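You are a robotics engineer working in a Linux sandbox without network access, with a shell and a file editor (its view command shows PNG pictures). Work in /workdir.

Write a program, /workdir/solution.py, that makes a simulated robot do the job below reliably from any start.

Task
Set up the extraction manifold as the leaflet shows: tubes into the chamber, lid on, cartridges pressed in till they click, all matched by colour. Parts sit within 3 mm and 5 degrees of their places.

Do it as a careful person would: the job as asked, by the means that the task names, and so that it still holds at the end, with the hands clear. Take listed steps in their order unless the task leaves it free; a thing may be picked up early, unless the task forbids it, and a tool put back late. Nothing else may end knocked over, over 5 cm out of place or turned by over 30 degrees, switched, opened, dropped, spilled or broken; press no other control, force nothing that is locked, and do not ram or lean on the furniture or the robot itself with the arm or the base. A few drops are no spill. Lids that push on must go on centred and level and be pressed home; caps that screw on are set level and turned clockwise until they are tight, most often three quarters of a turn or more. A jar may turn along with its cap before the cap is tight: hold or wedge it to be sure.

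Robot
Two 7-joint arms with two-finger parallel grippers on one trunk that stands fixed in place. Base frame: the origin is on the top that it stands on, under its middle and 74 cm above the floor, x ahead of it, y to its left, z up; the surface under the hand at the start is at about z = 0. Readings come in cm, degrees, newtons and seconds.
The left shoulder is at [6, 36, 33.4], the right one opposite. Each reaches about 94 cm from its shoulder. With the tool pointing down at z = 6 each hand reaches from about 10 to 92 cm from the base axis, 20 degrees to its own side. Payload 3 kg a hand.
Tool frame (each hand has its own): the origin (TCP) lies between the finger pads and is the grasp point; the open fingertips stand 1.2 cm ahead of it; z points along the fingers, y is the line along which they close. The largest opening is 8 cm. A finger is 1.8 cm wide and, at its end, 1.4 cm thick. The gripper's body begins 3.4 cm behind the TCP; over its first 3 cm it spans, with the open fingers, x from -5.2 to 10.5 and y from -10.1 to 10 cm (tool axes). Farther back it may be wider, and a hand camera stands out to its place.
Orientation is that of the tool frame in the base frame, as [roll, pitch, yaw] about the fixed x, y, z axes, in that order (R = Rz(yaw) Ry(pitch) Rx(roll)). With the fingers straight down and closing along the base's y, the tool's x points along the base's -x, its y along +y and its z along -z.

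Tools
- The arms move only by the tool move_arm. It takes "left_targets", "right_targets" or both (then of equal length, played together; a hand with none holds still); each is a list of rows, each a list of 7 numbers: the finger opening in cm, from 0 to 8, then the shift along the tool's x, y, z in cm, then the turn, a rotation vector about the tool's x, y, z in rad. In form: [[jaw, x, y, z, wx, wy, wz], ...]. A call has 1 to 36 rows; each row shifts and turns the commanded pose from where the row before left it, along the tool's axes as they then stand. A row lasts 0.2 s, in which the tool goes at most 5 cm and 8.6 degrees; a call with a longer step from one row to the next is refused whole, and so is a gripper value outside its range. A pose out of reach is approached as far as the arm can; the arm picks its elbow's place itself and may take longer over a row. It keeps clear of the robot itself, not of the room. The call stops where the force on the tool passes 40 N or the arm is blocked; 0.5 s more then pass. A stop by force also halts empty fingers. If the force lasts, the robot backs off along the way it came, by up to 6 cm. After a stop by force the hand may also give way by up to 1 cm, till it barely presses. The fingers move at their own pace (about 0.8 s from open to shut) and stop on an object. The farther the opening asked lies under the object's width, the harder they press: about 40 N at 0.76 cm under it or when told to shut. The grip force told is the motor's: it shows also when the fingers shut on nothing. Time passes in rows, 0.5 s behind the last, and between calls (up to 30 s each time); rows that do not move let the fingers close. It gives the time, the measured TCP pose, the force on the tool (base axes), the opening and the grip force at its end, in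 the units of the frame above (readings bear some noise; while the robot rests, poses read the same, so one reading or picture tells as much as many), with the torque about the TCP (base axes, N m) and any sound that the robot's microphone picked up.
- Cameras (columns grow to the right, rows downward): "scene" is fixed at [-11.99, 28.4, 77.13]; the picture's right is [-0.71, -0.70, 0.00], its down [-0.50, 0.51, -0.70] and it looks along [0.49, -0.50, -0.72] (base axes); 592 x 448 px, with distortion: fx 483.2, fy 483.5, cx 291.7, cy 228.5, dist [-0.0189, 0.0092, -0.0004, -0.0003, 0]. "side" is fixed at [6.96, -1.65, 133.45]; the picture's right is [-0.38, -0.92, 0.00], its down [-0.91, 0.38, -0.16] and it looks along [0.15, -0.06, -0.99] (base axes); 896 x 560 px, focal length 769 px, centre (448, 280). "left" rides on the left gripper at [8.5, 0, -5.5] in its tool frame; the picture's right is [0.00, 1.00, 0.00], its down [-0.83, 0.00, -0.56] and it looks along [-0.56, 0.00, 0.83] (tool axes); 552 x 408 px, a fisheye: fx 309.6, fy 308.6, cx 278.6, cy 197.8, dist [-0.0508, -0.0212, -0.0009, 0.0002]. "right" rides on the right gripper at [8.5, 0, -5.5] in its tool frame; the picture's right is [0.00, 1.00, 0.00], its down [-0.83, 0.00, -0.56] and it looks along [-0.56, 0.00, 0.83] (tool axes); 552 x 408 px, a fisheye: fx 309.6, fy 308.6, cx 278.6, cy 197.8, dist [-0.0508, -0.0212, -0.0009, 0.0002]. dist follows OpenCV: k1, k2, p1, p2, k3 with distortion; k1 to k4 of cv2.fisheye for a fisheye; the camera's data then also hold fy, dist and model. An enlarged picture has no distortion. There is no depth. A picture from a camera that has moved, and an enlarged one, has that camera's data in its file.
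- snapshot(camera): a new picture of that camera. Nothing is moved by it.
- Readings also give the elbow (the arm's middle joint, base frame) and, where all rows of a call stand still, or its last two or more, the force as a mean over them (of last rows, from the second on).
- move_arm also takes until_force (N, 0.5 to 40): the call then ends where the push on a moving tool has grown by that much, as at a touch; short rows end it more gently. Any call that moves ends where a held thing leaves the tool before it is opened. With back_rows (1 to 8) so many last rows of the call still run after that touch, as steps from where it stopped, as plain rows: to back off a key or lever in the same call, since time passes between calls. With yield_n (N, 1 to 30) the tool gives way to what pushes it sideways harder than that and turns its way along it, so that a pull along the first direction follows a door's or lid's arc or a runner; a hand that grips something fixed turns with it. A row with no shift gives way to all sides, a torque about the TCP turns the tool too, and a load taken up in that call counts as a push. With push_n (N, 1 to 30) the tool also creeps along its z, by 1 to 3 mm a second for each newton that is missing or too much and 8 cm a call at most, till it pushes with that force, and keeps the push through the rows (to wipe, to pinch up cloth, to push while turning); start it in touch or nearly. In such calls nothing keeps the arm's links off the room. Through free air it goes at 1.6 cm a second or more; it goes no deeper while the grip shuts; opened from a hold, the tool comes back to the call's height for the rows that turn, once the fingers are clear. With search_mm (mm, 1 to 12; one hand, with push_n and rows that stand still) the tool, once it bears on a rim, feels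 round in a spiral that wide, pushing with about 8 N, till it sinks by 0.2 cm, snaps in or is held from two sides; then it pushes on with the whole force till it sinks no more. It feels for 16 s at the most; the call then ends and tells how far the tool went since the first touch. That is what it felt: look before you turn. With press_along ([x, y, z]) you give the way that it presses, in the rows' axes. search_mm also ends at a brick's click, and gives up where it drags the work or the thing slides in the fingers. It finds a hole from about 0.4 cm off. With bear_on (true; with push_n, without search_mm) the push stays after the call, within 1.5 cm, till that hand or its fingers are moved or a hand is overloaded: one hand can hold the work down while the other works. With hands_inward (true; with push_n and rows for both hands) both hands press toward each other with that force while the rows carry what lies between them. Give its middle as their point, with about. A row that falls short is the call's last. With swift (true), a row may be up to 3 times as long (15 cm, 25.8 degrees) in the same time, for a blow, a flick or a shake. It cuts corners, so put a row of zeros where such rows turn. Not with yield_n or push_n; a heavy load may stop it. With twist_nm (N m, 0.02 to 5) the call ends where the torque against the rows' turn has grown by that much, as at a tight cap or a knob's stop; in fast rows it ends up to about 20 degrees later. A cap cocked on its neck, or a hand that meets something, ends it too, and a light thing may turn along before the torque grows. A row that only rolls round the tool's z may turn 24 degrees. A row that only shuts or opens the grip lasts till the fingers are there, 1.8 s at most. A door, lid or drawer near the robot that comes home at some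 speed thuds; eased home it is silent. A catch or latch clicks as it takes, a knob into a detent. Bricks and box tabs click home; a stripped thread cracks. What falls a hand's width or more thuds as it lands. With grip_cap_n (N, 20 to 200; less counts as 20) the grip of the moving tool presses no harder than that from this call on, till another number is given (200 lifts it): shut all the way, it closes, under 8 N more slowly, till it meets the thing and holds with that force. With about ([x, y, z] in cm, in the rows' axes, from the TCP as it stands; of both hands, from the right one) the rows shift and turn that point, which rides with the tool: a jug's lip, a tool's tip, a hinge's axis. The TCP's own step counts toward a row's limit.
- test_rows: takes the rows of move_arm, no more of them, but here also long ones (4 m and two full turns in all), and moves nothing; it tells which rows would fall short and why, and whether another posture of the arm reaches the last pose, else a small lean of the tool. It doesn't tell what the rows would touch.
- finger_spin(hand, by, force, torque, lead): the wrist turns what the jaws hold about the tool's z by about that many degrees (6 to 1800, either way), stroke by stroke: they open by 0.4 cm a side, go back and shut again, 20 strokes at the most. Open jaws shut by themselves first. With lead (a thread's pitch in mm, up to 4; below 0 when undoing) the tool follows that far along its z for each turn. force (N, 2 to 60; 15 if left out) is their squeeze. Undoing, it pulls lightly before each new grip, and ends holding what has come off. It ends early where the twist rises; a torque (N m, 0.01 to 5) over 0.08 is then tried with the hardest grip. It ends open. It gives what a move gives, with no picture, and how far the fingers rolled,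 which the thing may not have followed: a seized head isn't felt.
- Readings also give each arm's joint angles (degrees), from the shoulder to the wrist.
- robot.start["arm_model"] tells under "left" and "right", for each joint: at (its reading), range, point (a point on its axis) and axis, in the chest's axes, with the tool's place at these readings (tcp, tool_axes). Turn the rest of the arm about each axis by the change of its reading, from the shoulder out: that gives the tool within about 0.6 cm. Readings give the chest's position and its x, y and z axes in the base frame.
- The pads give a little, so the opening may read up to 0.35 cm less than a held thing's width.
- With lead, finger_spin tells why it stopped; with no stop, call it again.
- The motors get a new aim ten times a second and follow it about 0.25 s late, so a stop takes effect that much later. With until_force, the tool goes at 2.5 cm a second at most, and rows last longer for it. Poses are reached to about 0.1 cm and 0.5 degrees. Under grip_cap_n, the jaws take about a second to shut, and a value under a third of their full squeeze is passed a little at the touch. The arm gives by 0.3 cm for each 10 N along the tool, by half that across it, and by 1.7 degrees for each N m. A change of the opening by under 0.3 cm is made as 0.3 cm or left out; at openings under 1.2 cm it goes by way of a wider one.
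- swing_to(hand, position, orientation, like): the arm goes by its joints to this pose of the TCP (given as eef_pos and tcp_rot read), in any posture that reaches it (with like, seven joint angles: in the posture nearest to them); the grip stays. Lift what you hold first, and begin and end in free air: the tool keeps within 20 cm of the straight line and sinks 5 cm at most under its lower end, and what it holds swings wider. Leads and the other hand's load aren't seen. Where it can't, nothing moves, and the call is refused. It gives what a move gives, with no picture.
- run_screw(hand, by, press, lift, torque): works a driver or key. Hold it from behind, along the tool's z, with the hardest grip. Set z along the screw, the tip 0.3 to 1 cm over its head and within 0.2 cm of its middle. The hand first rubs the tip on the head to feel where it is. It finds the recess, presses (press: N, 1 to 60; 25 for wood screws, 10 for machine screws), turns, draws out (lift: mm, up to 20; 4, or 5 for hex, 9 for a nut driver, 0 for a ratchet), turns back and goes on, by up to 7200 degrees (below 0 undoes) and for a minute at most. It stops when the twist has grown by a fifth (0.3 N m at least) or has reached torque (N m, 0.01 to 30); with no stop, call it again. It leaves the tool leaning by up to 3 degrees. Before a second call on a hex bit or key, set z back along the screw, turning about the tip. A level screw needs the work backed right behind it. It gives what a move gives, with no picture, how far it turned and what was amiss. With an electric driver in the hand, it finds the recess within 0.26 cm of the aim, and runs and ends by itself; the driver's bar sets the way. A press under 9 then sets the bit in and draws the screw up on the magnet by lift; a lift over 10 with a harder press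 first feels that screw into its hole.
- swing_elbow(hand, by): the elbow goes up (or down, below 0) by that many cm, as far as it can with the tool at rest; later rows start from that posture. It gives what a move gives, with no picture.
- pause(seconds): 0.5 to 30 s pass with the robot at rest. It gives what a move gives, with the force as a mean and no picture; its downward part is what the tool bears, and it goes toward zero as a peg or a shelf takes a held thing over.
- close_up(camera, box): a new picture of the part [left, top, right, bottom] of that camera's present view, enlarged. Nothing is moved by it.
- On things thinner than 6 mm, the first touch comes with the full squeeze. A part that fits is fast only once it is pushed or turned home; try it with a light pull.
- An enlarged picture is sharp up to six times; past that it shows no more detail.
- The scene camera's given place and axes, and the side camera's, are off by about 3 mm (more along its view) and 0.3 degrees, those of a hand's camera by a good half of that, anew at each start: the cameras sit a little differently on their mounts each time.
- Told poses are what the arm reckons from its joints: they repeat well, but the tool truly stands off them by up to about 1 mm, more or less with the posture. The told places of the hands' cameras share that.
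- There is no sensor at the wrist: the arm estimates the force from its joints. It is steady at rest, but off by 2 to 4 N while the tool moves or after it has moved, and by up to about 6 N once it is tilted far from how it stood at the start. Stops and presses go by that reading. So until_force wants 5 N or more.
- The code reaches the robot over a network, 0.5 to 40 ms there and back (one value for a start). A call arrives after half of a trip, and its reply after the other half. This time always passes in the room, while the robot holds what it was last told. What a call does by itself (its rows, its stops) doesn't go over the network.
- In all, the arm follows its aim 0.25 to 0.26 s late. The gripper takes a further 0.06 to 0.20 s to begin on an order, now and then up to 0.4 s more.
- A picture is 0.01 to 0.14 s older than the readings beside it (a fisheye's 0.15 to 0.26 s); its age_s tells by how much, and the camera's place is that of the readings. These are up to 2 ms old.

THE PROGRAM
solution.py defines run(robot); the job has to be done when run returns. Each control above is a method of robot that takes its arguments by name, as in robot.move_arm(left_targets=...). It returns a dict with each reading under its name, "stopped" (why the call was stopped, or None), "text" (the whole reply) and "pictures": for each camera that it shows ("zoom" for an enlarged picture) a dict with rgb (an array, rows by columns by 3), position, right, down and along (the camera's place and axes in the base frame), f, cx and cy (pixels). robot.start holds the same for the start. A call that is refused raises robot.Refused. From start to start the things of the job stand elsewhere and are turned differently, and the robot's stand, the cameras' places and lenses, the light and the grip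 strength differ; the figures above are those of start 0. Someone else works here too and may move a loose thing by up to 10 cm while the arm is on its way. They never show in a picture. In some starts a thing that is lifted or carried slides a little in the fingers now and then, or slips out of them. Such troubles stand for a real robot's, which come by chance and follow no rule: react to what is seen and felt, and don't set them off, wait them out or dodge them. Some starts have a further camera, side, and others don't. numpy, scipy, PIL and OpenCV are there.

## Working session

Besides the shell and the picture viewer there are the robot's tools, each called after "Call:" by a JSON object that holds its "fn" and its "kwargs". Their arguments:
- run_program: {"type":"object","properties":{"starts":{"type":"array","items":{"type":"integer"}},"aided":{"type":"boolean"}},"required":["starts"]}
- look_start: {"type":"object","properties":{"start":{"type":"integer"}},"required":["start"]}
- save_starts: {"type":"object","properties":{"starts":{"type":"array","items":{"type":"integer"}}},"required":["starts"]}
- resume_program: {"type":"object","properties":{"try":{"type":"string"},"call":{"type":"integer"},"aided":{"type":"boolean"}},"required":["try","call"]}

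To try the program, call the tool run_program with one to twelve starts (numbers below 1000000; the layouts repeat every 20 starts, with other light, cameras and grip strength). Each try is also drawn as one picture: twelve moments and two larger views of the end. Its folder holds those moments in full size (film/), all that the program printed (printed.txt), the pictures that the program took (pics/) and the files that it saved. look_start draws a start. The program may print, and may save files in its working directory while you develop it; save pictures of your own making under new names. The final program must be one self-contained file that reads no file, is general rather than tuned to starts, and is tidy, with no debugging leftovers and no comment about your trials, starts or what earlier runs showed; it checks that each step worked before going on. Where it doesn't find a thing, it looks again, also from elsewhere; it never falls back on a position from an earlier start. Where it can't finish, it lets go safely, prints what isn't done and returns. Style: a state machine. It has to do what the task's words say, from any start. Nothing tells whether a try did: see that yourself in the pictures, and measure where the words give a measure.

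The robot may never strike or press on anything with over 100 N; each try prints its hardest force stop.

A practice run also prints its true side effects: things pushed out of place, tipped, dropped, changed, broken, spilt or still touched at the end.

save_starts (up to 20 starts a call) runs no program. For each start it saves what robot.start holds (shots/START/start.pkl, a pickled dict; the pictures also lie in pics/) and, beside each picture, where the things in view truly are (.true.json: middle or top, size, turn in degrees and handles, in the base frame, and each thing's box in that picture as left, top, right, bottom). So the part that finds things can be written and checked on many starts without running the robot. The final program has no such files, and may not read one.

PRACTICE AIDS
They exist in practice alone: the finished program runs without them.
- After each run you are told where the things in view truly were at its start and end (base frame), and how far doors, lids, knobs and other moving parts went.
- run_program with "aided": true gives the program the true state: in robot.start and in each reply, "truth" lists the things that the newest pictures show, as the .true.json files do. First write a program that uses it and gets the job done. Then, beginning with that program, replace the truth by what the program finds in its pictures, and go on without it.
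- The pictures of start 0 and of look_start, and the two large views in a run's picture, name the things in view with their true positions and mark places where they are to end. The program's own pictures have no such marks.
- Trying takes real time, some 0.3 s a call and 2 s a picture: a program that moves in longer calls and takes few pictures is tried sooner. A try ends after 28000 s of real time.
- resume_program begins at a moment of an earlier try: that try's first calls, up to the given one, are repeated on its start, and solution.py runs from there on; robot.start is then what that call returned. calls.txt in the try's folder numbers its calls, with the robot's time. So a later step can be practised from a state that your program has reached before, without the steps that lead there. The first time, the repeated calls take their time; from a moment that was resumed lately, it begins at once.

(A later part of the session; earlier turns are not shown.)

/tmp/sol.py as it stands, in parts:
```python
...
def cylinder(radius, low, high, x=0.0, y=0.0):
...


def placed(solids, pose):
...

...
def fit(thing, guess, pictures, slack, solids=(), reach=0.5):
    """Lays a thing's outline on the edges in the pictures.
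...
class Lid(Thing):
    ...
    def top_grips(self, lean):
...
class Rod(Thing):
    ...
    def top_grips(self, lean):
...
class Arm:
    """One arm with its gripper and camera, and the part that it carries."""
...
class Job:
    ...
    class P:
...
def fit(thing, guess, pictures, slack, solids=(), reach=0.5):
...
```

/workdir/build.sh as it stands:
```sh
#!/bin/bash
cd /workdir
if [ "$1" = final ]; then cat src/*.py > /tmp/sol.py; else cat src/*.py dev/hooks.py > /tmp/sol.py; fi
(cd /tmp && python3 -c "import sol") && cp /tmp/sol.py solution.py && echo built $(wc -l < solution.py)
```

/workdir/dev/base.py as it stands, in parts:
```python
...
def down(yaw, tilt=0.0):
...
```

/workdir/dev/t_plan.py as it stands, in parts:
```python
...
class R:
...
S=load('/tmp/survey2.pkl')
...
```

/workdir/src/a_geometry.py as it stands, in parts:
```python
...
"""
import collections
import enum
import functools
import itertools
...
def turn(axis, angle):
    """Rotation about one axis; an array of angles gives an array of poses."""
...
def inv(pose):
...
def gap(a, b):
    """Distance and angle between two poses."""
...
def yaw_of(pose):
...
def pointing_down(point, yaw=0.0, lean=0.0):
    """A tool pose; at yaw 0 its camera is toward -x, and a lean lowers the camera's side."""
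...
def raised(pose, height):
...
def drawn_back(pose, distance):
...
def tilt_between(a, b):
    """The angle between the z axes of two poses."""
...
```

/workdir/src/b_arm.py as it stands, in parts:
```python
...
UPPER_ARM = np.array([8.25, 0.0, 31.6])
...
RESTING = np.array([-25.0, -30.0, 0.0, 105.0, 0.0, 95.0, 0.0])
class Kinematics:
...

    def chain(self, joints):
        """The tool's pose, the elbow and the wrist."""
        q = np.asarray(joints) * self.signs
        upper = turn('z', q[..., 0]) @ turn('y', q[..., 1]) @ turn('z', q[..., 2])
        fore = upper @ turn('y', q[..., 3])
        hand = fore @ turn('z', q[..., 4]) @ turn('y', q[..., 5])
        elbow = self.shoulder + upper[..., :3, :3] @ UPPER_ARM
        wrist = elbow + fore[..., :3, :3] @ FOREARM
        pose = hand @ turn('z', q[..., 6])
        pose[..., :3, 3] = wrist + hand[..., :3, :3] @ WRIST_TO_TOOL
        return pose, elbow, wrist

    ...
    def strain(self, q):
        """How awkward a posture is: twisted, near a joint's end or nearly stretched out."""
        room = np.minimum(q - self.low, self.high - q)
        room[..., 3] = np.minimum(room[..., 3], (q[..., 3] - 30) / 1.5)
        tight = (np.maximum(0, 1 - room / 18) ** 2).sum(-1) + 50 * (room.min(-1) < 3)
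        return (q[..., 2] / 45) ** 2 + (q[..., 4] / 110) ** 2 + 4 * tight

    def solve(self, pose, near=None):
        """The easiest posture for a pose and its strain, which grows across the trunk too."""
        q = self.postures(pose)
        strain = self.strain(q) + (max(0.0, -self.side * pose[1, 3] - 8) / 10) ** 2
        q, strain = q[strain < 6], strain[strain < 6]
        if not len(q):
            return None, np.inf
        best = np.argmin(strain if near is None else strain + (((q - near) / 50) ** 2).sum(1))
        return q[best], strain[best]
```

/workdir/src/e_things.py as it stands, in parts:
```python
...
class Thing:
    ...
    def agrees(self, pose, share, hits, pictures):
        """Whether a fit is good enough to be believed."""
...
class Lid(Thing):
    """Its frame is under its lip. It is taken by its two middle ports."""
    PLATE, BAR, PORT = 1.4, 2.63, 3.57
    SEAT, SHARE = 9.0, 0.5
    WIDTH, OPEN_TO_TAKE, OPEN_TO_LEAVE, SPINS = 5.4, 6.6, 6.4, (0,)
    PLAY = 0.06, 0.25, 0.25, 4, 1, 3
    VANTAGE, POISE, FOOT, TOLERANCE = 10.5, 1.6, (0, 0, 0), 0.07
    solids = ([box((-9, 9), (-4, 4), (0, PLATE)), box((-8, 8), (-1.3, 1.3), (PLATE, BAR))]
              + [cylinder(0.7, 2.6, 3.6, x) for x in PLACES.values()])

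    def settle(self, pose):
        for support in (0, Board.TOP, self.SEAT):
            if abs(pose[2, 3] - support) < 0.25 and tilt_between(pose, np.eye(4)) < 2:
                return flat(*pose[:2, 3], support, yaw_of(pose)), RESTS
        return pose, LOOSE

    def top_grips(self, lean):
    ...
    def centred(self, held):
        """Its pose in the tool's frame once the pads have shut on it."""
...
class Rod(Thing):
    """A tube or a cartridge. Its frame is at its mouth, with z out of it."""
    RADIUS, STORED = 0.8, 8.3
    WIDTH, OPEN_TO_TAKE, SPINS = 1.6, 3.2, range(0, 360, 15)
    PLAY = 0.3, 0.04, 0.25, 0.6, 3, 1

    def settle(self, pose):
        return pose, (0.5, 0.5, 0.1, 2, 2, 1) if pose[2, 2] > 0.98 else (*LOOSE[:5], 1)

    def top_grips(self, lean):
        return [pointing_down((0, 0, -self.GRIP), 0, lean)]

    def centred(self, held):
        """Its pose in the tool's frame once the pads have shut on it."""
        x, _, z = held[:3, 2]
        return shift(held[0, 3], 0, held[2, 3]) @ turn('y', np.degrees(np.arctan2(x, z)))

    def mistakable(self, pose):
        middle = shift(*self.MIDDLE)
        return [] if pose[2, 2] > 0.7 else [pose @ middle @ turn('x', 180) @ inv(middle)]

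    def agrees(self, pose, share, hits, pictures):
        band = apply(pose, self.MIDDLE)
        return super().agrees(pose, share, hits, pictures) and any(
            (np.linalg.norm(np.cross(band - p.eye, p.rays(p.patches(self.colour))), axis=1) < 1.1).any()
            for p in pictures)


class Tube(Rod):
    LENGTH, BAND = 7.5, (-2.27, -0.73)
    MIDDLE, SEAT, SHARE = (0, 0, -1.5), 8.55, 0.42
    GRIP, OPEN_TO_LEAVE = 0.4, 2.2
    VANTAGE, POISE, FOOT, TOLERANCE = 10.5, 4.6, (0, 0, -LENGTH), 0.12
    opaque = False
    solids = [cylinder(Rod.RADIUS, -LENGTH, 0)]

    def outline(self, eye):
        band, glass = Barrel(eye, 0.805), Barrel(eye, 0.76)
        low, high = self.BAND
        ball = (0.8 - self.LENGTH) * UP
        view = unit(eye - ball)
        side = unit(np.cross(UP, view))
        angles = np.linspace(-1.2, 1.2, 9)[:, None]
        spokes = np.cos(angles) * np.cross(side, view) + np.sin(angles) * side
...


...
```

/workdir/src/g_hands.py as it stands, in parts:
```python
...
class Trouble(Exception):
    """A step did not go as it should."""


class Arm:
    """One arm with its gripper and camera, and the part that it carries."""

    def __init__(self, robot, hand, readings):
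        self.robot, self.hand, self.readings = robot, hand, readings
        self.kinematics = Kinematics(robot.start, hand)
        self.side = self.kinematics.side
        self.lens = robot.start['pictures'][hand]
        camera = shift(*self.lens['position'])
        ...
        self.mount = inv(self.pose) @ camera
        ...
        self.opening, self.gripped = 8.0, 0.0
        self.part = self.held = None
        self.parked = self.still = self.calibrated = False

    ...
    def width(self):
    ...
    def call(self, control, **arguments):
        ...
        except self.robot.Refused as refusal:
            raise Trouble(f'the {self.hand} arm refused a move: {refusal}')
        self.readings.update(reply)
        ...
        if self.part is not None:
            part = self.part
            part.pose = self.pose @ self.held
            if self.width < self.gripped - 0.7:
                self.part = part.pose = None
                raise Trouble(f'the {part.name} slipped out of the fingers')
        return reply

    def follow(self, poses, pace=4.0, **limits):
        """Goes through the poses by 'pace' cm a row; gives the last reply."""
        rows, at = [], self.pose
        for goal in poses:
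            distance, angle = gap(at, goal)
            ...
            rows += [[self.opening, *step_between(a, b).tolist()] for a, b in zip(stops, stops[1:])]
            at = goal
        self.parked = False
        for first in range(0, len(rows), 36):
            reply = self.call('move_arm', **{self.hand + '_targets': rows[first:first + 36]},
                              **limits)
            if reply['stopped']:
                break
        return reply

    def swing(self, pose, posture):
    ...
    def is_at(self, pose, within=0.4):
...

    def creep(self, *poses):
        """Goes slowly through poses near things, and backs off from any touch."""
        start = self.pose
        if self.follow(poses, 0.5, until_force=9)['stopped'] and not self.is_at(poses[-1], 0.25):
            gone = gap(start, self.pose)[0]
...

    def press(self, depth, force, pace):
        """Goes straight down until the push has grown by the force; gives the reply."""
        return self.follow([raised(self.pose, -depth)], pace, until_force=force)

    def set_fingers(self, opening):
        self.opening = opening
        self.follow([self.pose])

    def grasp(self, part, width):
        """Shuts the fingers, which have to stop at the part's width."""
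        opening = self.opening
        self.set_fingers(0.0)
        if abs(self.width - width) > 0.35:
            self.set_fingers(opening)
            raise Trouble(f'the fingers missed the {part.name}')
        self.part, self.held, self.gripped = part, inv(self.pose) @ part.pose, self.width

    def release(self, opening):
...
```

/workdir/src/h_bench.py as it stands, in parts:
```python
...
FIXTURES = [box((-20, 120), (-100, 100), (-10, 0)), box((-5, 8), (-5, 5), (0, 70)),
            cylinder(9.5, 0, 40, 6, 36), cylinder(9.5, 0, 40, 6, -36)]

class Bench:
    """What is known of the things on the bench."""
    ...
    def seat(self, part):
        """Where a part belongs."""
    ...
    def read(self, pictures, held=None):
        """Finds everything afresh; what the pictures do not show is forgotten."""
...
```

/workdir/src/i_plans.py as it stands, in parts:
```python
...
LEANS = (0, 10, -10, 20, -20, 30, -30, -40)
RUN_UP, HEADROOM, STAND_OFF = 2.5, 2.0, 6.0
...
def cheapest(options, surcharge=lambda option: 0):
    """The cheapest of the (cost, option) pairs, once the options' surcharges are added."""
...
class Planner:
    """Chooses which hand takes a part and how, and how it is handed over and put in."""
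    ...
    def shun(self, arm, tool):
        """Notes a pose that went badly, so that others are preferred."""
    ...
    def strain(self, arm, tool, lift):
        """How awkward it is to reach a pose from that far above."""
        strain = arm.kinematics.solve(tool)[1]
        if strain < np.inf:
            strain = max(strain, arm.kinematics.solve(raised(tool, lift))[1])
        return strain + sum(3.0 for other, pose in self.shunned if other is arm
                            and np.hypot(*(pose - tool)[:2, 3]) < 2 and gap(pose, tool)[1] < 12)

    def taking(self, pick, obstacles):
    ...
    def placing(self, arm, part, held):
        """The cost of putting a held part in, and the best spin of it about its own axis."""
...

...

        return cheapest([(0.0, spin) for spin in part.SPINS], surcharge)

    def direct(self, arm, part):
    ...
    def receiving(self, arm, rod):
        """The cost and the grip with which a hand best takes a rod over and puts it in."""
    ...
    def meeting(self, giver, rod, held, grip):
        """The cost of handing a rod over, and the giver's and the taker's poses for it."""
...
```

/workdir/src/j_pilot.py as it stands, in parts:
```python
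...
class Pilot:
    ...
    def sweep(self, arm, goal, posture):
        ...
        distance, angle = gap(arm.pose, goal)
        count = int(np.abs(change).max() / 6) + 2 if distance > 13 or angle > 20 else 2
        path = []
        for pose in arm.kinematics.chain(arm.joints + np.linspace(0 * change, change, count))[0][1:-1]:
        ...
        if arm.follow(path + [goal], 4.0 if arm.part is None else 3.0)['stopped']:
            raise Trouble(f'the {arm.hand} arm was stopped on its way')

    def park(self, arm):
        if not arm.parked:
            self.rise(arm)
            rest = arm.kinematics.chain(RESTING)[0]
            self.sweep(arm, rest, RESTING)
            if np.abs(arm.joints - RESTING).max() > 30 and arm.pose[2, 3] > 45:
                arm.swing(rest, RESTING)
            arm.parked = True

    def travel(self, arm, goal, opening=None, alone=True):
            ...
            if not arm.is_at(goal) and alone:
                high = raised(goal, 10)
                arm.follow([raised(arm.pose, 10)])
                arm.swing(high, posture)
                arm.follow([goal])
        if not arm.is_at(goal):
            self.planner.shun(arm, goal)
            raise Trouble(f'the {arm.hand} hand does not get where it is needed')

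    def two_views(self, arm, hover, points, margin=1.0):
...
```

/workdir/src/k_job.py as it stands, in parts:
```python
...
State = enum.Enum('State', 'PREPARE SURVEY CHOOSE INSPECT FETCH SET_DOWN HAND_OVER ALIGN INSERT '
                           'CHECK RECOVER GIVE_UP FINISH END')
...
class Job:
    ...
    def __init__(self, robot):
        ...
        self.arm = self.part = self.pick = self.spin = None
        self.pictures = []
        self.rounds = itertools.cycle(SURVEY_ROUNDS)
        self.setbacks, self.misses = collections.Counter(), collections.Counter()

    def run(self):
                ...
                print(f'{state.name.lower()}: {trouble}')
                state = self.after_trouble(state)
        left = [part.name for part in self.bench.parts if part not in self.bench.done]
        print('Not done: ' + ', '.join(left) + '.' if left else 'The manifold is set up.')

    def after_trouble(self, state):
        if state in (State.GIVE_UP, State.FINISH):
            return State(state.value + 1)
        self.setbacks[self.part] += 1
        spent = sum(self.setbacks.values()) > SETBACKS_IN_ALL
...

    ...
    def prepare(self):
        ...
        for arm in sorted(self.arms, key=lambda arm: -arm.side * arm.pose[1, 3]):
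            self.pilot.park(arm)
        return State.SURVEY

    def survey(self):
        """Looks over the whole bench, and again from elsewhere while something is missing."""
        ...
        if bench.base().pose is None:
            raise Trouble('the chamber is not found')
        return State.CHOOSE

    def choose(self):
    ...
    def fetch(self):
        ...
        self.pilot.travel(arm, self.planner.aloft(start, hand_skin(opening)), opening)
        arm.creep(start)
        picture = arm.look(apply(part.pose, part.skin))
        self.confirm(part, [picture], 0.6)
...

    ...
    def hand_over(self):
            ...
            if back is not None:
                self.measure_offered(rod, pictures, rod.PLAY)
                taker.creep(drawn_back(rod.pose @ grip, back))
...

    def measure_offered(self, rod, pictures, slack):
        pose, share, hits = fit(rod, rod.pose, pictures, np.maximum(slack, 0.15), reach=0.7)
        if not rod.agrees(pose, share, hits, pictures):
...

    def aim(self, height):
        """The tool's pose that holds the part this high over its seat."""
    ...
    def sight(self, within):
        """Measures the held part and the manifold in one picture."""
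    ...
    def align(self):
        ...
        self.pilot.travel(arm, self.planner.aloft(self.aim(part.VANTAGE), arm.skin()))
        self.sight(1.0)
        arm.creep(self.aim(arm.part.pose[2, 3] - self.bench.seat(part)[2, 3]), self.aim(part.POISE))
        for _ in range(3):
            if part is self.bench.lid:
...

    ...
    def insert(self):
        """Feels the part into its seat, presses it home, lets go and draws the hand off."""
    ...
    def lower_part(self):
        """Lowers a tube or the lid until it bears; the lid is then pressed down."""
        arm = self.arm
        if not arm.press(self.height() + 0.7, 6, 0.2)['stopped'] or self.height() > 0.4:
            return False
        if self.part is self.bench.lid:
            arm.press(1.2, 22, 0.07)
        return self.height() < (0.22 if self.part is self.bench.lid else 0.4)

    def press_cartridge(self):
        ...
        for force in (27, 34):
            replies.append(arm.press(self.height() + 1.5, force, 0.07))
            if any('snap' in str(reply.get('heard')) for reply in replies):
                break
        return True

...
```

```bash
cd /workdir && python3 - <<'EOF'
import re
def sub(path, old, new):
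    s = open(path).read()
    assert s.count(old) == 1, (path, old, s.count(old))
    open(path, 'w').write(s.replace(old, new))

# kinematics
sub('src/b_arm.py', '''        tight = (np.maximum(0, 1 - room / 18) ** 2).sum(-1) + 50 * (room.min(-1) < 3)
        return (q[..., 2] / 45) ** 2 + (q[..., 4] / 110) ** 2 + 4 * tight
''', '''        tight = (np.maximum(0, 1 - room / 18) ** 2).sum(-1)
        elbow = self.shoulder + self.upper_arm(q * self.signs)[..., :3, :3] @ UPPER_ARM
        barred = (room.min(-1) < 3) | (np.abs(q[..., 4]) > 110) | (self.side * elbow[..., 1] < 5)
        return (q[..., 2] / 45) ** 2 + (q[..., 4] / 110) ** 2 + 4 * tight + 100 * barred
''')
sub('src/b_arm.py', '''    def chain(self, joints):
        """The tool's pose, the elbow and the wrist."""
        q = np.asarray(joints) * self.signs
        upper = turn('z', q[..., 0]) @ turn('y', q[..., 1]) @ turn('z', q[..., 2])
''', '''    @staticmethod
    def upper_arm(q):
        return turn('z', q[..., 0]) @ turn('y', q[..., 1]) @ turn('z', q[..., 2])

    def chain(self, joints):
        """The tool's pose, the elbow and the wrist."""
        q = np.asarray(joints) * self.signs
        upper = self.upper_arm(q)
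''')
sub('src/b_arm.py', "- 8) / 10) ** 2", "- 8) / 20) ** 2")
sub('src/b_arm.py', "(((q - near) / 50) ** 2)", "(((q - near) / 200) ** 2)")
sub('src/h_bench.py', "cylinder(9.5, 0, 40, 6, 36), cylinder(9.5, 0, 40, 6, -36)]", "cylinder(11.7, 0, 40, 6, 36), cylinder(11.7, 0, 40, 6, -36)]")

# hands
sub('src/g_hands.py', '''    """A step did not go as it should."""

''', '''    """A step did not go as it should."""


class OutOfReach(Trouble):
    """An arm does not get to a pose, and nothing has been disturbed."""

    def __init__(self, arm, pose):
        super().__init__(f'the {arm.hand} hand does not get where it is needed')
        self.arm, self.pose = arm, pose

''')
sub('src/g_hands.py', "        self.part = self.held = None\n", "        self.part = self.held = self.taken = None\n")
sub('src/g_hands.py', '''    def follow(self, poses, pace=4.0, **limits):
        """Goes through the poses by 'pace' cm a row; gives the last reply."""
        rows, at = [], self.pose
''', '''    def rows(self, poses, pace):
        rows, at = [], self.pose
''')
sub('src/g_hands.py', '''            at = goal
        self.parked = False
''', '''            at = goal
        return rows

    def follow(self, poses, pace=4.0, **limits):
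        """Goes through the poses by 'pace' cm a row; gives the last reply."""
        rows = self.rows(poses, pace)
        self.parked = False
''')
sub('src/g_hands.py', '''    def creep(self, *poses):
        """Goes slowly through poses near things, and backs off from any touch."""
        start = self.pose
''', '''    def rehearse(self, *poses):
        rows = self.rows(poses, 3.0)[:36]
        if 'fall short' in self.robot.test_rows(**{self.hand + '_targets': rows})['text']:
            raise OutOfReach(self, poses[-1])

    def creep(self, *poses):
        """Goes slowly through poses near things, and backs off from any touch."""
        start = self.pose
''')
sub('src/g_hands.py', '''        return self.follow([raised(self.pose, -depth)], pace, until_force=force)

    def set_fingers(self, opening):
        self.opening = opening
        self.follow([self.pose])
''', '''        goal = raised(self.pose, -depth)
        reply = self.follow([goal], pace, until_force=force)
        give = self.pose[2, 3] - goal[2, 3]
        if not reply['stopped'] and give > 0.15:
            self.follow([raised(self.pose, give)], 0.5)
        return reply

    def set_fingers(self, opening, **limits):
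        self.opening = opening
        self.follow([self.pose], **limits)
''')
sub('src/g_hands.py', '''        """Shuts the fingers, which have to stop at the part's width."""
        opening = self.opening
        self.set_fingers(0.0)
''', '''        """Shuts the fingers, softly at first; they have to stop at the part's width."""
        opening = self.opening
        for squeeze in (20, 200):
            self.set_fingers(0.0, grip_cap_n=squeeze)
''')
sub('src/g_hands.py', '''        self.part, self.held, self.gripped = part, inv(self.pose) @ part.pose, self.width
''', '''        self.part, self.gripped = part, self.width
        self.held = self.taken = inv(self.pose) @ part.pose
''')
sub('src/g_hands.py', '''        part = self.part
        for reach in (0.4, 0.9):
            guess = self.pose @ part.centred(self.held)
            pose, share, hits = fit(part, guess, [picture], np.multiply(part.PLAY, reach / 0.4),
                                    reach=reach)
            if part.agrees(pose, share, hits, [picture]):
''', '''        part = self.part
        for held, looseness, reach in ((self.taken, 1, 0.4), (self.held, 5, 0.9)):
            guess, slack = self.pose @ part.centred(held), np.multiply(part.PLAY, looseness)
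            fits = [fit(part, raised(guess, -slide), [picture], slack, reach=reach)
                    for slide in (0, 0.4, 0.8, 1.2)]
            pose, share, hits = max(fits, key=lambda found: found[1])
            if part.agrees(pose, share, hits, [picture]):
''')
sub('src/e_things.py', "    PLAY = 0.3, 0.04, 0.25, 0.6, 3, 1\n", "    PLAY = 0.05, 0.04, 0.25, 0.6, 3, 1\n")
sub('src/e_things.py', '''    VANTAGE, POISE, FOOT, TOLERANCE = 10.5, 4.6, (0, 0, -LENGTH), 0.12
    opaque = False
''', '''    VANTAGE, POISE, FOOT, TOLERANCE = 10.5, 4.6, (0, 0, -LENGTH), 0.12
    ENTERED, SEATED, PUSH = 3.2, 0.4, 12
''')
sub('src/e_things.py', '''    VANTAGE, POISE, FOOT, TOLERANCE = 10.5, 1.6, (0, 0, 0), 0.07
''', '''    VANTAGE, POISE, FOOT, TOLERANCE = 10.5, 1.6, (0, 0, 0), 0.07
    ENTERED, SEATED, PUSH = 0.4, 0.22, 22
''')

# planner
sub('src/i_plans.py', '''        strain = arm.kinematics.solve(tool)[1]
        if strain < np.inf:
            strain = max(strain, arm.kinematics.solve(raised(tool, lift))[1])
        return strain + sum(3.0 for other, pose in self.shunned if other is arm
                            and np.hypot(*(pose - tool)[:2, 3]) < 2 and gap(pose, tool)[1] < 12)
''', '''        strain = 0.0
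        for height in (0, lift / 2, lift):
            if strain < np.inf:
                strain = max(strain, arm.kinematics.solve(raised(tool, height))[1])
        for other, pose in self.shunned:
            if other is arm and np.hypot(*(pose - tool)[:2, 3]) < 3:
                strain += 1 + 1.5 * (tilt_between(pose, tool) < 6) + 3 * (gap(pose, tool)[1] < 20)
        return strain
''')
sub('src/i_plans.py', '''        return cheapest([(0.0, spin) for spin in part.SPINS], surcharge)
''', '''        def detour(spin):
            return gap(arm.pose, seat @ turn('z', spin) @ inv(held))[1] / 200 * (arm.part is part)

        return cheapest([(detour(spin), spin) for spin in part.SPINS], surcharge)
''')

# pilot
sub('src/j_pilot.py', '''        count = int(np.abs(change).max() / 6) + 2 if distance > 13 or angle > 20 else 2
''', '''        far = distance > 13 or angle > 20 or abs(change[6]) > 90
        count = int(np.abs(change).max() / 6) + 2 if far else 2
''')
sub('src/j_pilot.py', '''            raise Trouble(f'the {arm.hand} arm was stopped on its way')
''', '''            raise Trouble(f'the {arm.hand} arm was stopped on its way')
        sag = arm.kinematics.chain(posture)[1][2] - arm.kinematics.chain(arm.joints)[1][2]
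        if sag > 6:
            with contextlib.suppress(Refusal):
                arm.call('swing_elbow', hand=arm.hand, by=float(sag))
''')
sub('src/j_pilot.py', '''                arm.swing(rest, RESTING)
''', '''                with contextlib.suppress(Refusal):
                    arm.swing(rest, RESTING)
''')
sub('src/j_pilot.py', '''                high = raised(goal, 10)
                arm.follow([raised(arm.pose, 10)])
                arm.swing(high, posture)
                arm.follow([goal])
        if not arm.is_at(goal):
            self.planner.shun(arm, goal)
            raise Trouble(f'the {arm.hand} hand does not get where it is needed')
''', '''                arm.follow([raised(arm.pose, 10)])
                with contextlib.suppress(Refusal):
                    arm.swing(raised(goal, 10), posture)
                    arm.follow([goal])
        if not arm.is_at(goal):
            raise OutOfReach(arm, goal)
''')
sub('src/a_geometry.py', "import collections\n", "import collections\nimport contextlib\n")
sub('src/g_hands.py', '''class OutOfReach(Trouble):''', '''class Refusal(Trouble):
    """The robot did not accept a call."""


class OutOfReach(Trouble):''')
sub('src/g_hands.py', "raise Trouble(f'the {self.hand} arm refused", "raise Refusal(f'the {self.hand} arm refused")

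# job
sub('src/k_job.py', "                state = self.after_trouble(state)\n", "                state = self.after_trouble(state, trouble)\n")
sub('src/k_job.py', '''    def after_trouble(self, state):
        if state in (State.GIVE_UP, State.FINISH):
            return State(state.value + 1)
''', '''    def after_trouble(self, state, trouble):
        if state in (State.GIVE_UP, State.FINISH):
            return State(state.value + 1)
        if isinstance(trouble, OutOfReach):
            self.planner.shun(trouble.arm, trouble.pose)
        self.in_doubt |= not isinstance(trouble, OutOfReach)
''')
sub('src/k_job.py', "        self.pictures = []\n", "        self.pictures, self.in_doubt = [], True\n")
sub('src/k_job.py', '''            raise Trouble('the chamber is not found')
''', '''            raise Trouble('the chamber is not found')
        self.in_doubt = False
''')
sub('src/k_job.py', '''                self.pilot.park(arm)
        return State.SURVEY

    def give_up''', '''                self.pilot.park(arm)
        return State.SURVEY if self.in_doubt else State.CHOOSE

    def give_up''')
sub('src/k_job.py', '''        arm.creep(start)
        picture''', '''        arm.rehearse(start, drawn_back(part.pose @ grip, RUN_UP), part.pose @ grip)
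        arm.creep(start)
        picture''')
sub('src/k_job.py', '''        self.sight(1.0)
''', '''        self.sight(1.0)
        arm.rehearse(self.aim(0))
''')
sub('src/k_job.py', '''        """Lowers a tube or the lid until it bears; the lid is then pressed down."""
        arm = self.arm
        if not arm.press(self.height() + 0.7, 6, 0.2)['stopped'] or self.height() > 0.4:
            return False
        if self.part is self.bench.lid:
            arm.press(1.2, 22, 0.07)
        return self.height() < (0.22 if self.part is self.bench.lid else 0.4)
''', '''        """Lowers a tube or the lid until it touches, and pushes it down the rest of the way."""
        arm, part = self.arm, self.part
        if not arm.press(self.height() + 0.9, 6, 0.2)['stopped'] or self.height() > part.ENTERED:
            return False
        if part is self.bench.lid or self.height() > 0.15:
            arm.press(self.height() + 1.2, part.PUSH, 0.1)
        return self.height() < part.SEATED
''')
sub('src/k_job.py', '''            replies.append(arm.press(self.height() + 1.5, force, 0.07))
            if any('snap' in str(reply.get('heard')) for reply in replies):
                break
''', '''            if not any('snap' in str(reply.get('heard')) for reply in replies):
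                replies.append(arm.press(self.height() + 1.5, force, 0.07))
''')
sub('src/k_job.py', "self.measure_offered(rod, pictures, rod.PLAY)", "self.measure_offered(rod, pictures, (0.3, 0.15, 0.3, 1, 4, 1))")
sub('src/k_job.py', "np.maximum(slack, 0.15), reach=0.7", "slack, reach=0.7")
EOF
cat dev/t_plan.py; cat dev/t_survey.py; cat dev/sum.py; cat dev/t_hand.py; ls /tmp/survey2.pkl; grep -n "snap" runs/015_start1/log.txt runs/014_start0/log.txt | cut -c1-260
```

```text
import sys;sys.path.insert(0,'/workdir/dev')
from lib import *
import time
class R:
    def __init__(s,n): s.start=load(f'/workdir/shots/{n}/start.pkl')
S=load('/tmp/survey2.pkl')
def desc(pick):
    if pick is None:return 'NONE'
    g=pick.grip;m=inv(g)[:3,2]
    return f"{pick.arm.hand[0]}{np.degrees(np.arctan2(-m[0],-m[2])):.0f}"+('' if from_the_top(g) else f"/d{-g[2,3]:.1f}/b{np.hypot(*g[:2,3]):.2f}/o{pick.opening}/r{tilt_between(pick.part.pose@g,turn('x',180)):.0f}")+('/REGRIP' if pick.regrip else '')
def setpose(arm,T):
    arm.readings[arm.hand+'_eef_pos']=T[:3,3];arm.readings[arm.hand+'_tcp_rot']=Rotation.from_matrix(T[:3,:3]).as_euler('xyz',degrees=True)
def one(s,change=None):
    t0=time.time();b=Bench();r=R(s%20);rd=dict(r.start);arms=[Arm(r,h,rd) for h in('right','left')];P=Planner(b,arms)
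    for t in b.things: t.pose=S[s%20][t.name][0]
    b.leaflet.solids=S[s%20]['leaflet'][1];o=[s];n=0
    if change and not change(b,s):return
    while b.due():
        due=b.due();st=[p for p in due if p.pose[2,2]>.8]
        res=[(P.pick(p),p) for p in (st[:1] or due)]
        (c,pick),p=min(res,key=lambda x:x[0][0])
        if c>4 or not st: o.append(f'{p.name[0]}{p.name.split()[-1][0].upper()}:{desc(pick)}={c:.1f}')
        if pick and pick.regrip and n<5:
            n+=1;a=pick.arm;a.part=p;a.held=inv(pick.grip);setpose(a,p.pose@pick.grip);rd[a.hand+'_grip_width']=pick.width
            T=P.clear_spot(a);a.part=None;o.append('NOSPOT' if T is None else f'->({T[0,3]:.0f},{T[1,3]:.0f})')
            if T is not None: p.pose=T@a.held;continue
        p.pose=b.seat(p);b.done.add(p)
    print(*o,round(time.time()-t0),flush=True)
if __name__=='__main__':
    from multiprocessing import Pool
    Pool(2).map(one,[int(a) for a in sys.argv[1:]] or range(20),1)
import sys;sys.path.insert(0,'/workdir/dev')
from lib import *
import time
def one(s):
    t0=time.time();T=truth(s);o=[s];b=Bench()
    P=[pic(s,f'z{h}{k}') for h in'rl' for k in range(3)];b.read(P)
    for t,name,m in[(b.chamber,'manifold chamber',(1.75,0,4.8)),(b.lid,'manifold lid',(0,0,1.8)),(b.tray,'cartridge holder',(0,0,1)),(b.holder,'collection tube holder',(0,0,1.7))]+[(r,'collection tube',(0,0,-3.75)) for r in b.tubes]+[(r,'extraction cartridge',(0,0,-3.65)) for r in b.cartridges]:
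        if t.pose is None:o.append('NONE-'+t.name);continue
        d=min(np.linalg.norm(apply(t.pose,m)-x['centre']) for x in T[name]);p,q,n=fit(t,t.pose,P,t.settle(t.pose)[1],b.occluders(t))
        o.append(f'{q:.2f}'+(f' BAD-{t.name}-{d:.1f}' if d>.35 else ''))
    print(*o,round(time.time()-t0,1),flush=True);return {t.name:(t.pose,t.solids) for t in b.things}
if __name__=='__main__':
    from multiprocessing import Pool
    S=[int(a) for a in sys.argv[1:]] or range(20)
    pickle.dump(dict(zip(S,Pool(2).map(one,S,1))),open('/tmp/survey2.pkl','wb'))
import sys,re,glob
# short digest of a try's log: python3 dev/sum.py 015
for d in sorted(sum([glob.glob(f'/workdir/runs/{a}*') for a in sys.argv[1:]],[])):
    L=open(d+'/log.txt').read().split('\n'); print('##',d.split('/')[-1]); out=[];low={};st=''
    for i,l in enumerate(L):
        if l.startswith('=='):
            w=l.split(); st=w[1]; last=l
            if st in('INSPECT',): out.append('\n '+''.join(x[0] for x in w[2:-3])+w[-3]+':')
            if st not in('CHOOSE',): out.append({'INSPECT':'i','FETCH':'f','ALIGN':'a','INSERT':'n','CHECK':'c'}.get(st,st))
        elif l.startswith('!!'): out.append(f'\n   L{i+1} '+l+'\n   ')
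        elif 'POSTURE' in l and not l.endswith(('0.0/0','0.1/0','0.2/0','0.1/1','0.2/1','0.0/1')): out.append(f'[short L{i+1} {l.split()[-1]}]')
        elif l.startswith('  pick') and st=='INSPECT': w=l.split(); k=w.index('tilt'); out.append(f"({w[k-1][0]} t{w[k+1]} d{w[k+3]} o{w[k+5]}{' R' if w[k+7]=='True' else ''})")
        elif l.startswith('  fit'):
            m=re.match(r'  fit(\d+) (.*?) p\[.*share (\S+) hits (\S+)',l); k=(st[:3],m[2].split()[-1][:4])
            if k not in low or float(m[3])<low[k][0]: low[k]=(float(m[3]),m[4],m[1])
        elif l.startswith('   #'):
            if 'snap' in l: out.append('snap')
            if 'search_mm' in l: out.append('SEARCH')
            if ' swing_to' in l: out.append('SWING')
            if 'stopped' in l and 'as much as was asked' not in l: out.append(f'[STOP L{i+1}]')
        elif l.startswith('  height') and L[i+1].startswith('   #') and 'n1 ' in L[i+1]: out.append('h'+l.split()[1])
    print(' '.join(out)); print(' low:',' '.join(f'{a}.{b}={v[0]}/{v[1]}@{v[2]}' for (a,b),v in low.items()),'|',last.split('#')[1])
exec(open('/workdir/dev/lib.py').read())
TN={Tube:('collection tube',-3.75),Cartridge:('extraction cartridge',-3.65)}
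def cases(*runs):
    for d in sorted(sum([glob.glob(f'/workdir/runs/{a}*') for a in runs],[])):
        for i,f in enumerate(load(d+'/fits.pkl')):
            if f['state']=='align' and f['name'].split()[-1] in('tube','cartridge'):
                th=thing_of(f['name']);p=rpic(d,f['pics'][0]);nm,z=TN[type(th)]
                tool=min(f['tool'].values(),key=lambda T:np.linalg.norm(T[:3,3]-f['guess'][:3,3]))
                c=apply(f['result'][0],(0,0,z));tr=min([x for x in p.truth if x['name']==nm],key=lambda x:np.linalg.norm(c-x['centre']))
                yield d,i,f,th,p,tool,z,tr
if __name__=='__main__':
    last=None
    for d,i,f,th,p,tool,z,tr in cases(*sys.argv[1:]):
        t=apply(inv(tool),tr['centre']);g=apply(inv(tool)@f['guess'],(0,0,z));e=apply(inv(tool)@f['result'][0],(0,0,z))
        if last is None or last[0]!=(d,f['name']) or np.linalg.norm(last[1]-t)>0.1:
            print(d[-10:],i,f['name'][:9],'true',t.round(2),'guess-t',(g-t).round(2),'fit-t',(e-t).round(2),'sh %.2f'%f['result'][1],'tilt',tr['tilt'])
        last=(d,f['name']),t
/tmp/survey2.pkl
runs/015_start1/log.txt:400:   #309 t520 l  n3 {'push_n': 20, 'search_mm': 3.5, 'press_along': [-0.17020949916603262, 0.0017198603572034894, 0.9854063976218138]} [30.58 12.71 17.39] F [-0.1, 0.6, 1.5] w 1.44  stopped in row 3 (left hand): it sank and bears aga
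runs/015_start1/log.txt:444:   #342 t582 r  n30 {'until_force': 27} [28.75  9.28 17.53] F [2.6, -0.3, 3.3] w 1.55  stopped in row 24 (right hand): the force on the tool changed by as much as was asked; the commanded pose now  snap
runs/015_start1/log.txt:490:   #379 t652 r  n32 {'until_force': 27} [26.73  5.89 17.77] F [1.9, 1.0, 2.3] w 1.55  stopped in row 27 (right hand): the force on the tool changed by as much as was asked; the commanded pose now  snap
runs/015_start1/log.txt:532:   #411 t723 r  n25 {'until_force': 27} [24.9   2.38 17.09] F [-6.0, 1.1, 35.6] w 1.44   snap
```

```bash
cd /workdir && export OMP_NUM_THREADS=1 OPENBLAS_NUM_THREADS=1 && time python3 dev/t_survey.py && time python3 dev/t_plan.py
```

```text
1 0.75 0.81 0.61 0.73 0.67 0.55 0.68 0.58 0.64 0.66 0.68 0.65 12.2
0 0.76 0.93 0.73 0.73 0.65 0.66 0.66 0.64 0.75 0.77 0.77 0.80 13.8
2 0.72 0.95 0.78 0.74 0.68 0.70 0.71 0.76 0.81 0.77 0.77 0.90 18.2
3 0.74 0.96 0.74 0.79 0.72 0.77 0.71 0.79 0.88 0.76 0.78 0.94 17.6
4 0.79 0.94 0.78 0.76 0.71 0.71 0.75 0.74 0.73 0.72 0.82 0.83 15.3
5 0.75 0.93 0.75 0.80 0.66 0.65 0.73 0.73 0.76 0.74 0.83 0.83 14.8
6 0.67 0.85 0.70 0.69 0.57 0.71 0.63 0.66 0.71 0.87 0.74 0.74 15.4
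7 0.71 0.89 0.53 0.60 0.73 0.76 0.78 0.81 0.70 0.70 0.88 0.74 16.8
8 0.77 0.91 0.76 0.72 0.60 0.61 0.69 0.70 0.73 0.73 0.80 0.72 12.7
9 0.69 0.87 0.65 0.69 0.56 0.56 0.64 0.60 0.68 0.87 0.72 0.73 16.1
10 0.74 0.93 0.75 0.74 0.66 0.70 0.68 0.77 0.70 0.86 0.82 0.75 9.7
11 0.73 0.82 0.83 0.65 0.73 0.69 0.76 0.75 0.76 0.73 0.74 0.67 15.6
12 0.74 0.89 0.66 0.76 0.66 0.70 0.74 0.69 0.71 0.69 0.73 0.72 13.9
13 0.60 0.82 0.59 0.51 0.60 0.60 0.61 0.65 0.64 0.64 0.74 0.68 15.0
14 0.71 0.93 0.60 0.66 0.62 0.63 0.74 0.70 0.70 0.69 0.75 0.71 15.1
16 0.77 0.97 0.89 0.74 0.77 0.76 0.82 0.78 0.86 0.81 0.86 0.73 15.8
15 0.71 0.86 0.58 0.71 0.64 0.66 0.69 0.62 0.70 0.73 0.78 0.86 20.5
17 0.74 0.95 0.73 0.76 0.60 0.67 0.71 0.71 0.74 0.66 0.77 0.77 13.2
18 0.78 0.95 0.74 0.74 0.75 0.75 0.69 0.76 0.84 0.91 0.79 0.84 14.4
19 0.68 0.87 0.69 0.72 0.63 0.57 0.68 0.65 0.75 0.72 0.77 0.89 14.5
0 8
1 rT:r0=4.7 8
2 bC:l90/d4.8/b0.80/o2.8/r7=6.1 rC:l90/d5.9/b0.65/o2.8/r1=9.3 17
3 rC:l75/d5.8/b0.48/o2.8/r11=3.5 bC:l90/d1.2/b0.65/o2.3/r2/REGRIP=12.1 ->(34,-6) bC:l90/d4.8/b0.65/o2.8/r0=2.5 30
5 rC:l75/d5.2/b0.63/o2.8/r5=4.9 14
4 yC:l135/d3.6/b0.65/o8.0/r9/REGRIP=13.4 ->(38,20) yC:r90/d4.8/b0.65/o2.8/r0=3.1 rC:l90/d1.8/b0.80/o2.8/r3/REGRIP=14.9 ->(40,-34) rC:r75/d5.2/b0.63/o2.8/r15=3.9 31
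7 yC:l-105/d6.1/b0.77/o2.8/r18=7.5 13
8 bT:r0=4.0 8
6 gC:l75/d5.2/b0.63/o2.8/r2=4.3 rC:l75/d5.2/b0.63/o2.8/r3=6.4 yC:l75/d1.0/b0.77/o2.3/r3/REGRIP=16.6 ->(38,-28) yC:l90/d4.8/b0.65/o2.8/r0=4.1 31
9 gC:r-105/d6.1/b0.63/o2.8/r19=5.4 13
11 bT:l0=4.7 11
12 rC:l90/d4.8/b0.65/o2.8/r3=5.8 18
10 gC:r75/d1.0/b0.63/o2.8/r18/REGRIP=10.3 ->(42,-42) gC:r90/d4.8/b0.65/o2.8/r0/REGRIP=9.0 ->(40,-42) gC:r90/d4.2/b0.65/o2.8/r0/REGRIP=9.2 ->(42,-42) gC:r90/d4.8/b0.65/o2.8/r0/REGRIP=8.9 ->(42,-42) gC:r-90/d4.2/b0.65/o2.8/r0/REGRIP=8.6 ->(42,-42) gC:r90/d4.8/b0.65/o2.8/r0/REGRIP=8.9 39
13 9
14 lL:l0=5.5 10
15 yC:l90/d5.9/b0.65/o2.8/r1=5.2 rC:l75/d5.7/b0.77/o2.8/r4=6.6 16
16 bC:l-90/d1.2/b0.65/o2.8/r2/REGRIP=10.3 ->(38,-32) bC:r-105/d5.0/b0.63/o2.8/r15=4.9 21
17 rC:r75/d5.3/b0.48/o2.8/r33=3.9 16
18 rC:l90/d5.9/b0.65/o2.3/r2=10.2 bC:l90/d1.8/b0.65/o2.8/r1/REGRIP=11.0 ->(42,28) bC:l90/d5.4/b0.65/o2.8/r0=3.0 gC:l75/d5.8/b0.48/o2.8/r11=4.5 34
19 rT:r0=5.6 rC:l75/d5.8/b0.48/o2.8/r11=3.5 bC:r135/d3.6/b0.80/o8.0/r10/REGRIP=14.6 ->(38,-26) bC:l90/d4.8/b0.65/o2.8/r0=2.8 31
real	2m36.515s
user	4m56.815s
sys	0m2.109s

real	3m9.583s
user	6m15.088s
sys	0m0.131s
```

```bash
cd /workdir && export OMP_NUM_THREADS=1 OPENBLAS_NUM_THREADS=1 && cat > /tmp/t10.py <<'EOF'
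import sys;sys.path.insert(0,'/workdir/dev')
from t_plan import *
s=10
b=Bench();r=R(s);rd=dict(r.start);arms=[Arm(r,h,rd) for h in('right','left')];P=Planner(b,arms)
for t in b.things: t.pose=S[s][t.name][0]
b.leaflet.solids=S[s]['leaflet'][1]
print('chamber',b.chamber.pose[:3,3],yaw_of(b.chamber.pose))
g=b.cartridges[1]
for p in b.parts:
    if p is not g: p.pose=b.seat(p);b.done.add(p);b.placed.add(p)
for a in arms:
    c,grip=P.receiving(a,g);print(a.hand,'receiving',c, None if grip is None else tilt_between(grip,turn('x',180)))
    for lean in LEANS: print('   ',lean,P.placing(a,g,inv(g.top_grips(lean)[0])))
    if grip is not None:
        for tilt in(90,-90):
            print(' meeting',tilt,P.meeting(P.other(a),g,inv(drawn_back(pointing_down((0,0,-4.8),0,tilt),0.6)),grip)[0])
EOF
python3 /tmp/t10.py
```

```text
chamber [34.182 -6.238 -0.061] 87.59937677544043
right receiving 0.0032814767582482595 0.0
    0 (np.float64(0.0032814767582482595), 330)
    10 (np.float64(0.03278374051642546), 30)
    -10 (np.float64(0.028184309035943968), 30)
    20 (np.float64(0.17453116256990145), 30)
    -20 (np.float64(0.17453116256990123), 210)
    30 (np.float64(1.952344671794806), 150)
    -30 (np.float64(1.9523446717947972), 330)
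    -40 (inf, None)
 meeting 90 0.29368874858254196
 meeting -90 inf
left receiving 0.40854593306504616 10.000000000000012
    0 (np.float64(0.6334775898795584), 150)
    10 (np.float64(0.01792093306504836), 210)
    -10 (np.float64(0.01792093306504616), 30)
    20 (np.float64(0.05913868009232137), 30)
    -20 (np.float64(0.05913868009232144), 210)
    30 (np.float64(1.9195622713704794), 30)
    -30 (np.float64(1.919562271370479), 210)
    -40 (inf, None)
 meeting 90 0.21338535597787434
 meeting -90 inf
```

```bash
cd /workdir && export OMP_NUM_THREADS=1 OPENBLAS_NUM_THREADS=1 && sed -i 's/p.pose=b.seat(p);b.done.add(p)$/p.pose=b.seat(p);b.done.add(p);b.placed.add(p)/' dev/t_plan.py && python3 dev/t_plan.py 10 5 && ./build.sh && python3 -c "import ast;ast.parse(open('solution.py').read());print('ok')"; rm -f log.txt
```

```text
5 rC:l75/d5.2/b0.63/o2.8/r5=4.8 13
10 gC:r75/d1.0/b0.63/o2.8/r18/REGRIP=10.2 ->(42,-42) gC:r90/d4.8/b0.65/o2.8/r0=2.7 16
built 1858
ok
```

Call:
{"fn": "run_program", "kwargs": {"starts": [0,5,8,10], "aided": true}}

```text
start 0: the program ran to its end; ended at 776 s after 441 calls; force stops 0; side effects: none; picture: runs/019_start0/film.png
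truly, at the start (base frame, cm): manifold chamber middle [34.9, -14.6, 4.8], turned -1.0 degrees; collection tube middle [27.5, 15.6, 4.6], turned -65.0 degrees; collection tube middle [29.4, 11.6, 4.6], turned -65.0 degrees; collection tube middle [31.2, 7.6, 4.6], turned -65.0 degrees; collection tube middle [33.1, 3.7, 4.6], turned -65.0 degrees; manifold lid middle [28.7, -32.7, 2.6], turned -109.0 degrees; extraction cartridge middle [37.2, -28.7, 4.7], turned -109.0 degrees; extraction cartridge middle [35.8, -32.8, 4.7], turned -109.0 degrees; extraction cartridge middle [34.4, -37.0, 4.7], turned -109.0 degrees; extraction cartridge middle [33.0, -41.1, 4.7], turned -109.0 degrees; manifold leaflet middle [58.9, -12.5, 13.3], turned -93.0 degrees; cartridge holder middle [30.2, -33.2, 1.0], turned -109.0 degrees; collection tube holder middle [30.3, 9.6, 1.7], turned -65.0 degrees
truly, at the end (base frame, cm): manifold chamber middle [34.9, -14.7, 4.8], turned -1.0 degrees; collection tube middle [35.2, -14.6, 4.8], turned -140.0 degrees; collection tube middle [27.2, -14.5, 4.8], turned -66.0 degrees; collection tube middle [39.1, -14.7, 4.8], turned -5.0 degrees; collection tube middle [31.1, -14.6, 4.8], turned -96.0 degrees; manifold lid middle [33.2, -14.6, 10.8], turned -1.0 degrees; extraction cartridge middle [39.2, -14.8, 15.4], turned -159.0 degrees; extraction cartridge middle [35.2, -14.7, 15.4], turned -142.0 degrees; extraction cartridge middle [31.2, -14.6, 15.4], turned 97.0 degrees; extraction cartridge middle [27.2, -14.6, 15.4], turned -64.0 degrees
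align: the left hand does not get where it is needed
align: the left hand does not get where it is needed
fetch: the red cartridge slipped out of the fingers
The manifold is set up.

start 5: the program ran to its end; ended at 662 s after 382 calls; force stops 1, the hardest at 40 N; side effects: none; picture: runs/019_start5/film.png
truly, at the start (base frame, cm): manifold chamber middle [28.9, 5.8, 4.8], turned 158.0 degrees; collection tube middle [29.4, 36.1, 4.6], turned -91.0 degrees; collection tube middle [29.3, 31.7, 4.6], turned -91.0 degrees; collection tube middle [29.2, 27.3, 4.6], turned -91.0 degrees; collection tube middle [29.0, 22.9, 4.6], turned -91.0 degrees; manifold lid middle [28.9, -15.0, 2.6], turned -98.0 degrees; extraction cartridge middle [36.5, -9.3, 4.7], turned -98.0 degrees; extraction cartridge middle [36.0, -13.7, 4.7], turned -98.0 degrees; extraction cartridge middle [35.4, -18.0, 4.7], turned -98.0 degrees; extraction cartridge middle [34.5, -27.5, 1.2], turned -126.0 degrees; manifold leaflet middle [56.7, -1.5, 13.3], turned -85.0 degrees; collection tube holder middle [29.2, 29.5, 1.7], turned -91.0 degrees; lens wipe box middle [64.0, -41.0, 3.5], turned -97.0 degrees; cartridge holder middle [30.5, -15.2, 1.0], turned -98.0 degrees
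truly, at the end (base frame, cm): manifold chamber middle [28.7, 5.8, 4.8], turned 158.0 degrees; collection tube middle [28.5, 5.9, 4.8], turned -143.0 degrees; collection tube middle [35.9, 2.9, 4.8], turned -113.0 degrees; collection tube middle [24.7, 7.4, 4.8], turned -24.0 degrees; collection tube middle [32.2, 4.4, 4.8], turned -128.0 degrees; manifold lid middle [30.4, 5.1, 10.8], turned 158.0 degrees; extraction cartridge middle [24.8, 7.4, 15.4], turned -45.0 degrees; extraction cartridge middle [28.5, 5.9, 15.4], turned -30.0 degrees; extraction cartridge middle [32.2, 4.4, 15.4], turned 16.0 degrees; extraction cartridge middle [36.0, 3.0, 15.4], turned -120.0 degrees
The manifold is set up.

start 8: the program ran to its end; ended at 1013 s after 569 calls; force stops 1, the hardest at 40 N; side effects: none; picture: runs/019_start8/film.png
truly, at the start (base frame, cm): manifold chamber middle [32.2, 3.8, 4.8], turned 162.0 degrees; collection tube middle [34.4, 29.9, 4.6], turned -116.0 degrees; collection tube middle [32.5, 25.9, 4.6], turned -116.0 degrees; collection tube middle [30.6, 22.0, 4.6], turned -116.0 degrees; collection tube middle [28.7, 18.0, 4.6], turned -116.0 degrees; manifold lid middle [28.1, -20.5, 2.6], turned -86.0 degrees; extraction cartridge middle [34.4, -13.4, 4.7], turned -86.0 degrees; extraction cartridge middle [34.7, -17.8, 4.7], turned -86.0 degrees; extraction cartridge middle [35.0, -22.2, 4.7], turned -86.0 degrees; extraction cartridge middle [35.4, -26.6, 4.7], turned -86.0 degrees; manifold leaflet middle [58.0, -2.3, 13.3], turned -97.0 degrees; cartridge holder middle [29.7, -20.4, 1.0], turned -86.0 degrees; lens wipe box middle [64.0, -46.0, 3.5], turned -97.0 degrees; label tape roll middle [64.0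, 54.0, 1.0], turned -90.0 degrees
truly, at the end (base frame, cm): manifold chamber middle [32.2, 3.8, 4.8], turned 162.0 degrees; collection tube middle [31.9, 3.9, 4.8], turned -87.0 degrees; collection tube middle [39.5, 1.5, 4.8], turned -167.0 degrees; collection tube middle [28.2, 5.1, 4.8], turned -133.0 degrees; collection tube middle [35.8, 2.7, 4.8], turned -105.0 degrees; manifold lid middle [33.8, 3.3, 10.8], turned 162.0 degrees; extraction cartridge middle [28.1, 5.1, 15.4], turned -25.0 degrees; extraction cartridge middle [31.9, 3.9, 15.4], turned -10.0 degrees; extraction cartridge middle [35.7, 2.7, 15.4], turned 110.0 degrees; extraction cartridge middle [45.5, -5.6, 0.9], turned 174.0 degrees
inspect: the green tube is not where it was
align: the left hand does not get where it is needed
align: the left hand does not get where it is needed
check: the red cartridge does not sit in its place
choose: the red cartridge cannot be reached
choose: the red cartridge cannot be reached
choose: the red cartridge cannot be reached
choose: the red cartridge cannot be reached
choose: the red cartridge cannot be reached
choose: the red cartridge cannot be reached
Not done: red cartridge.

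start 10: the program ran to its end; ended at 538 s after 281 calls; force stops 0; side effects: none; picture: runs/019_start10/film.png
truly, at the start (base frame, cm): manifold chamber middle [34.3, -4.5, 4.8], turned 88.0 degrees; collection tube middle [29.3, 28.8, 4.6], turned -54.0 degrees; collection tube middle [31.9, 25.2, 4.6], turned -54.0 degrees; collection tube middle [34.5, 21.7, 4.6], turned -54.0 degrees; collection tube middle [37.0, 18.1, 4.6], turned -54.0 degrees; manifold lid middle [27.6, -29.9, 2.6], turned -89.0 degrees; extraction cartridge middle [34.3, -23.2, 4.7], turned -89.0 degrees; extraction cartridge middle [35.9, -29.6, 1.5], turned -66.0 degrees; extraction cartridge middle [34.4, -32.0, 4.7], turned -89.0 degrees; extraction cartridge middle [34.5, -36.4, 4.7], turned -89.0 degrees; manifold leaflet middle [59.9, -9.7, 13.3], turned -98.0 degrees; collection tube holder middle [33.2, 23.4, 1.7], turned -54.0 degrees; lens wipe box middle [64.0, -56.0, 3.5], turned -97.0 degrees; cartridge holder middle [29.2, -29.9, 1.0], turned -89.0 degrees
truly, at the end (base frame, cm): manifold chamber middle [34.3, -4.5, 4.8], turned 88.0 degrees; collection tube middle [34.3, -4.2, 4.8], turned 176.0 degrees; collection tube middle [34.0, -12.2, 4.8], turned 35.0 degrees; collection tube middle [34.5, -0.2, 4.8], turned -47.0 degrees; collection tube middle [34.2, -8.2, 4.8], turned -11.0 degrees; manifold lid middle [27.7, -29.8, 2.6], turned -89.0 degrees; extraction cartridge middle [34.3, -23.2, 4.7], turned -89.0 degrees; extraction cartridge middle [35.9, -29.6, 1.5], turned -66.0 degrees; extraction cartridge middle [34.4, -32.0, 4.7], turned -89.0 degrees; extraction cartridge middle [34.5, -36.4, 4.7], turned -89.0 degrees
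inspect: the left hand does not get where it is needed
inspect: the left hand does not get where it is needed
inspect: the left hand does not get where it is needed
inspect: the left hand does not get where it is needed
inspect: the left hand does not get where it is needed
inspect: the left hand does not get where it is needed
fetch: the lid slipped out of the fingers
inspect: the left hand does not get where it is needed
Not done: lid, blue cartridge, green cartridge, yellow cartridge, red cartridge.
```

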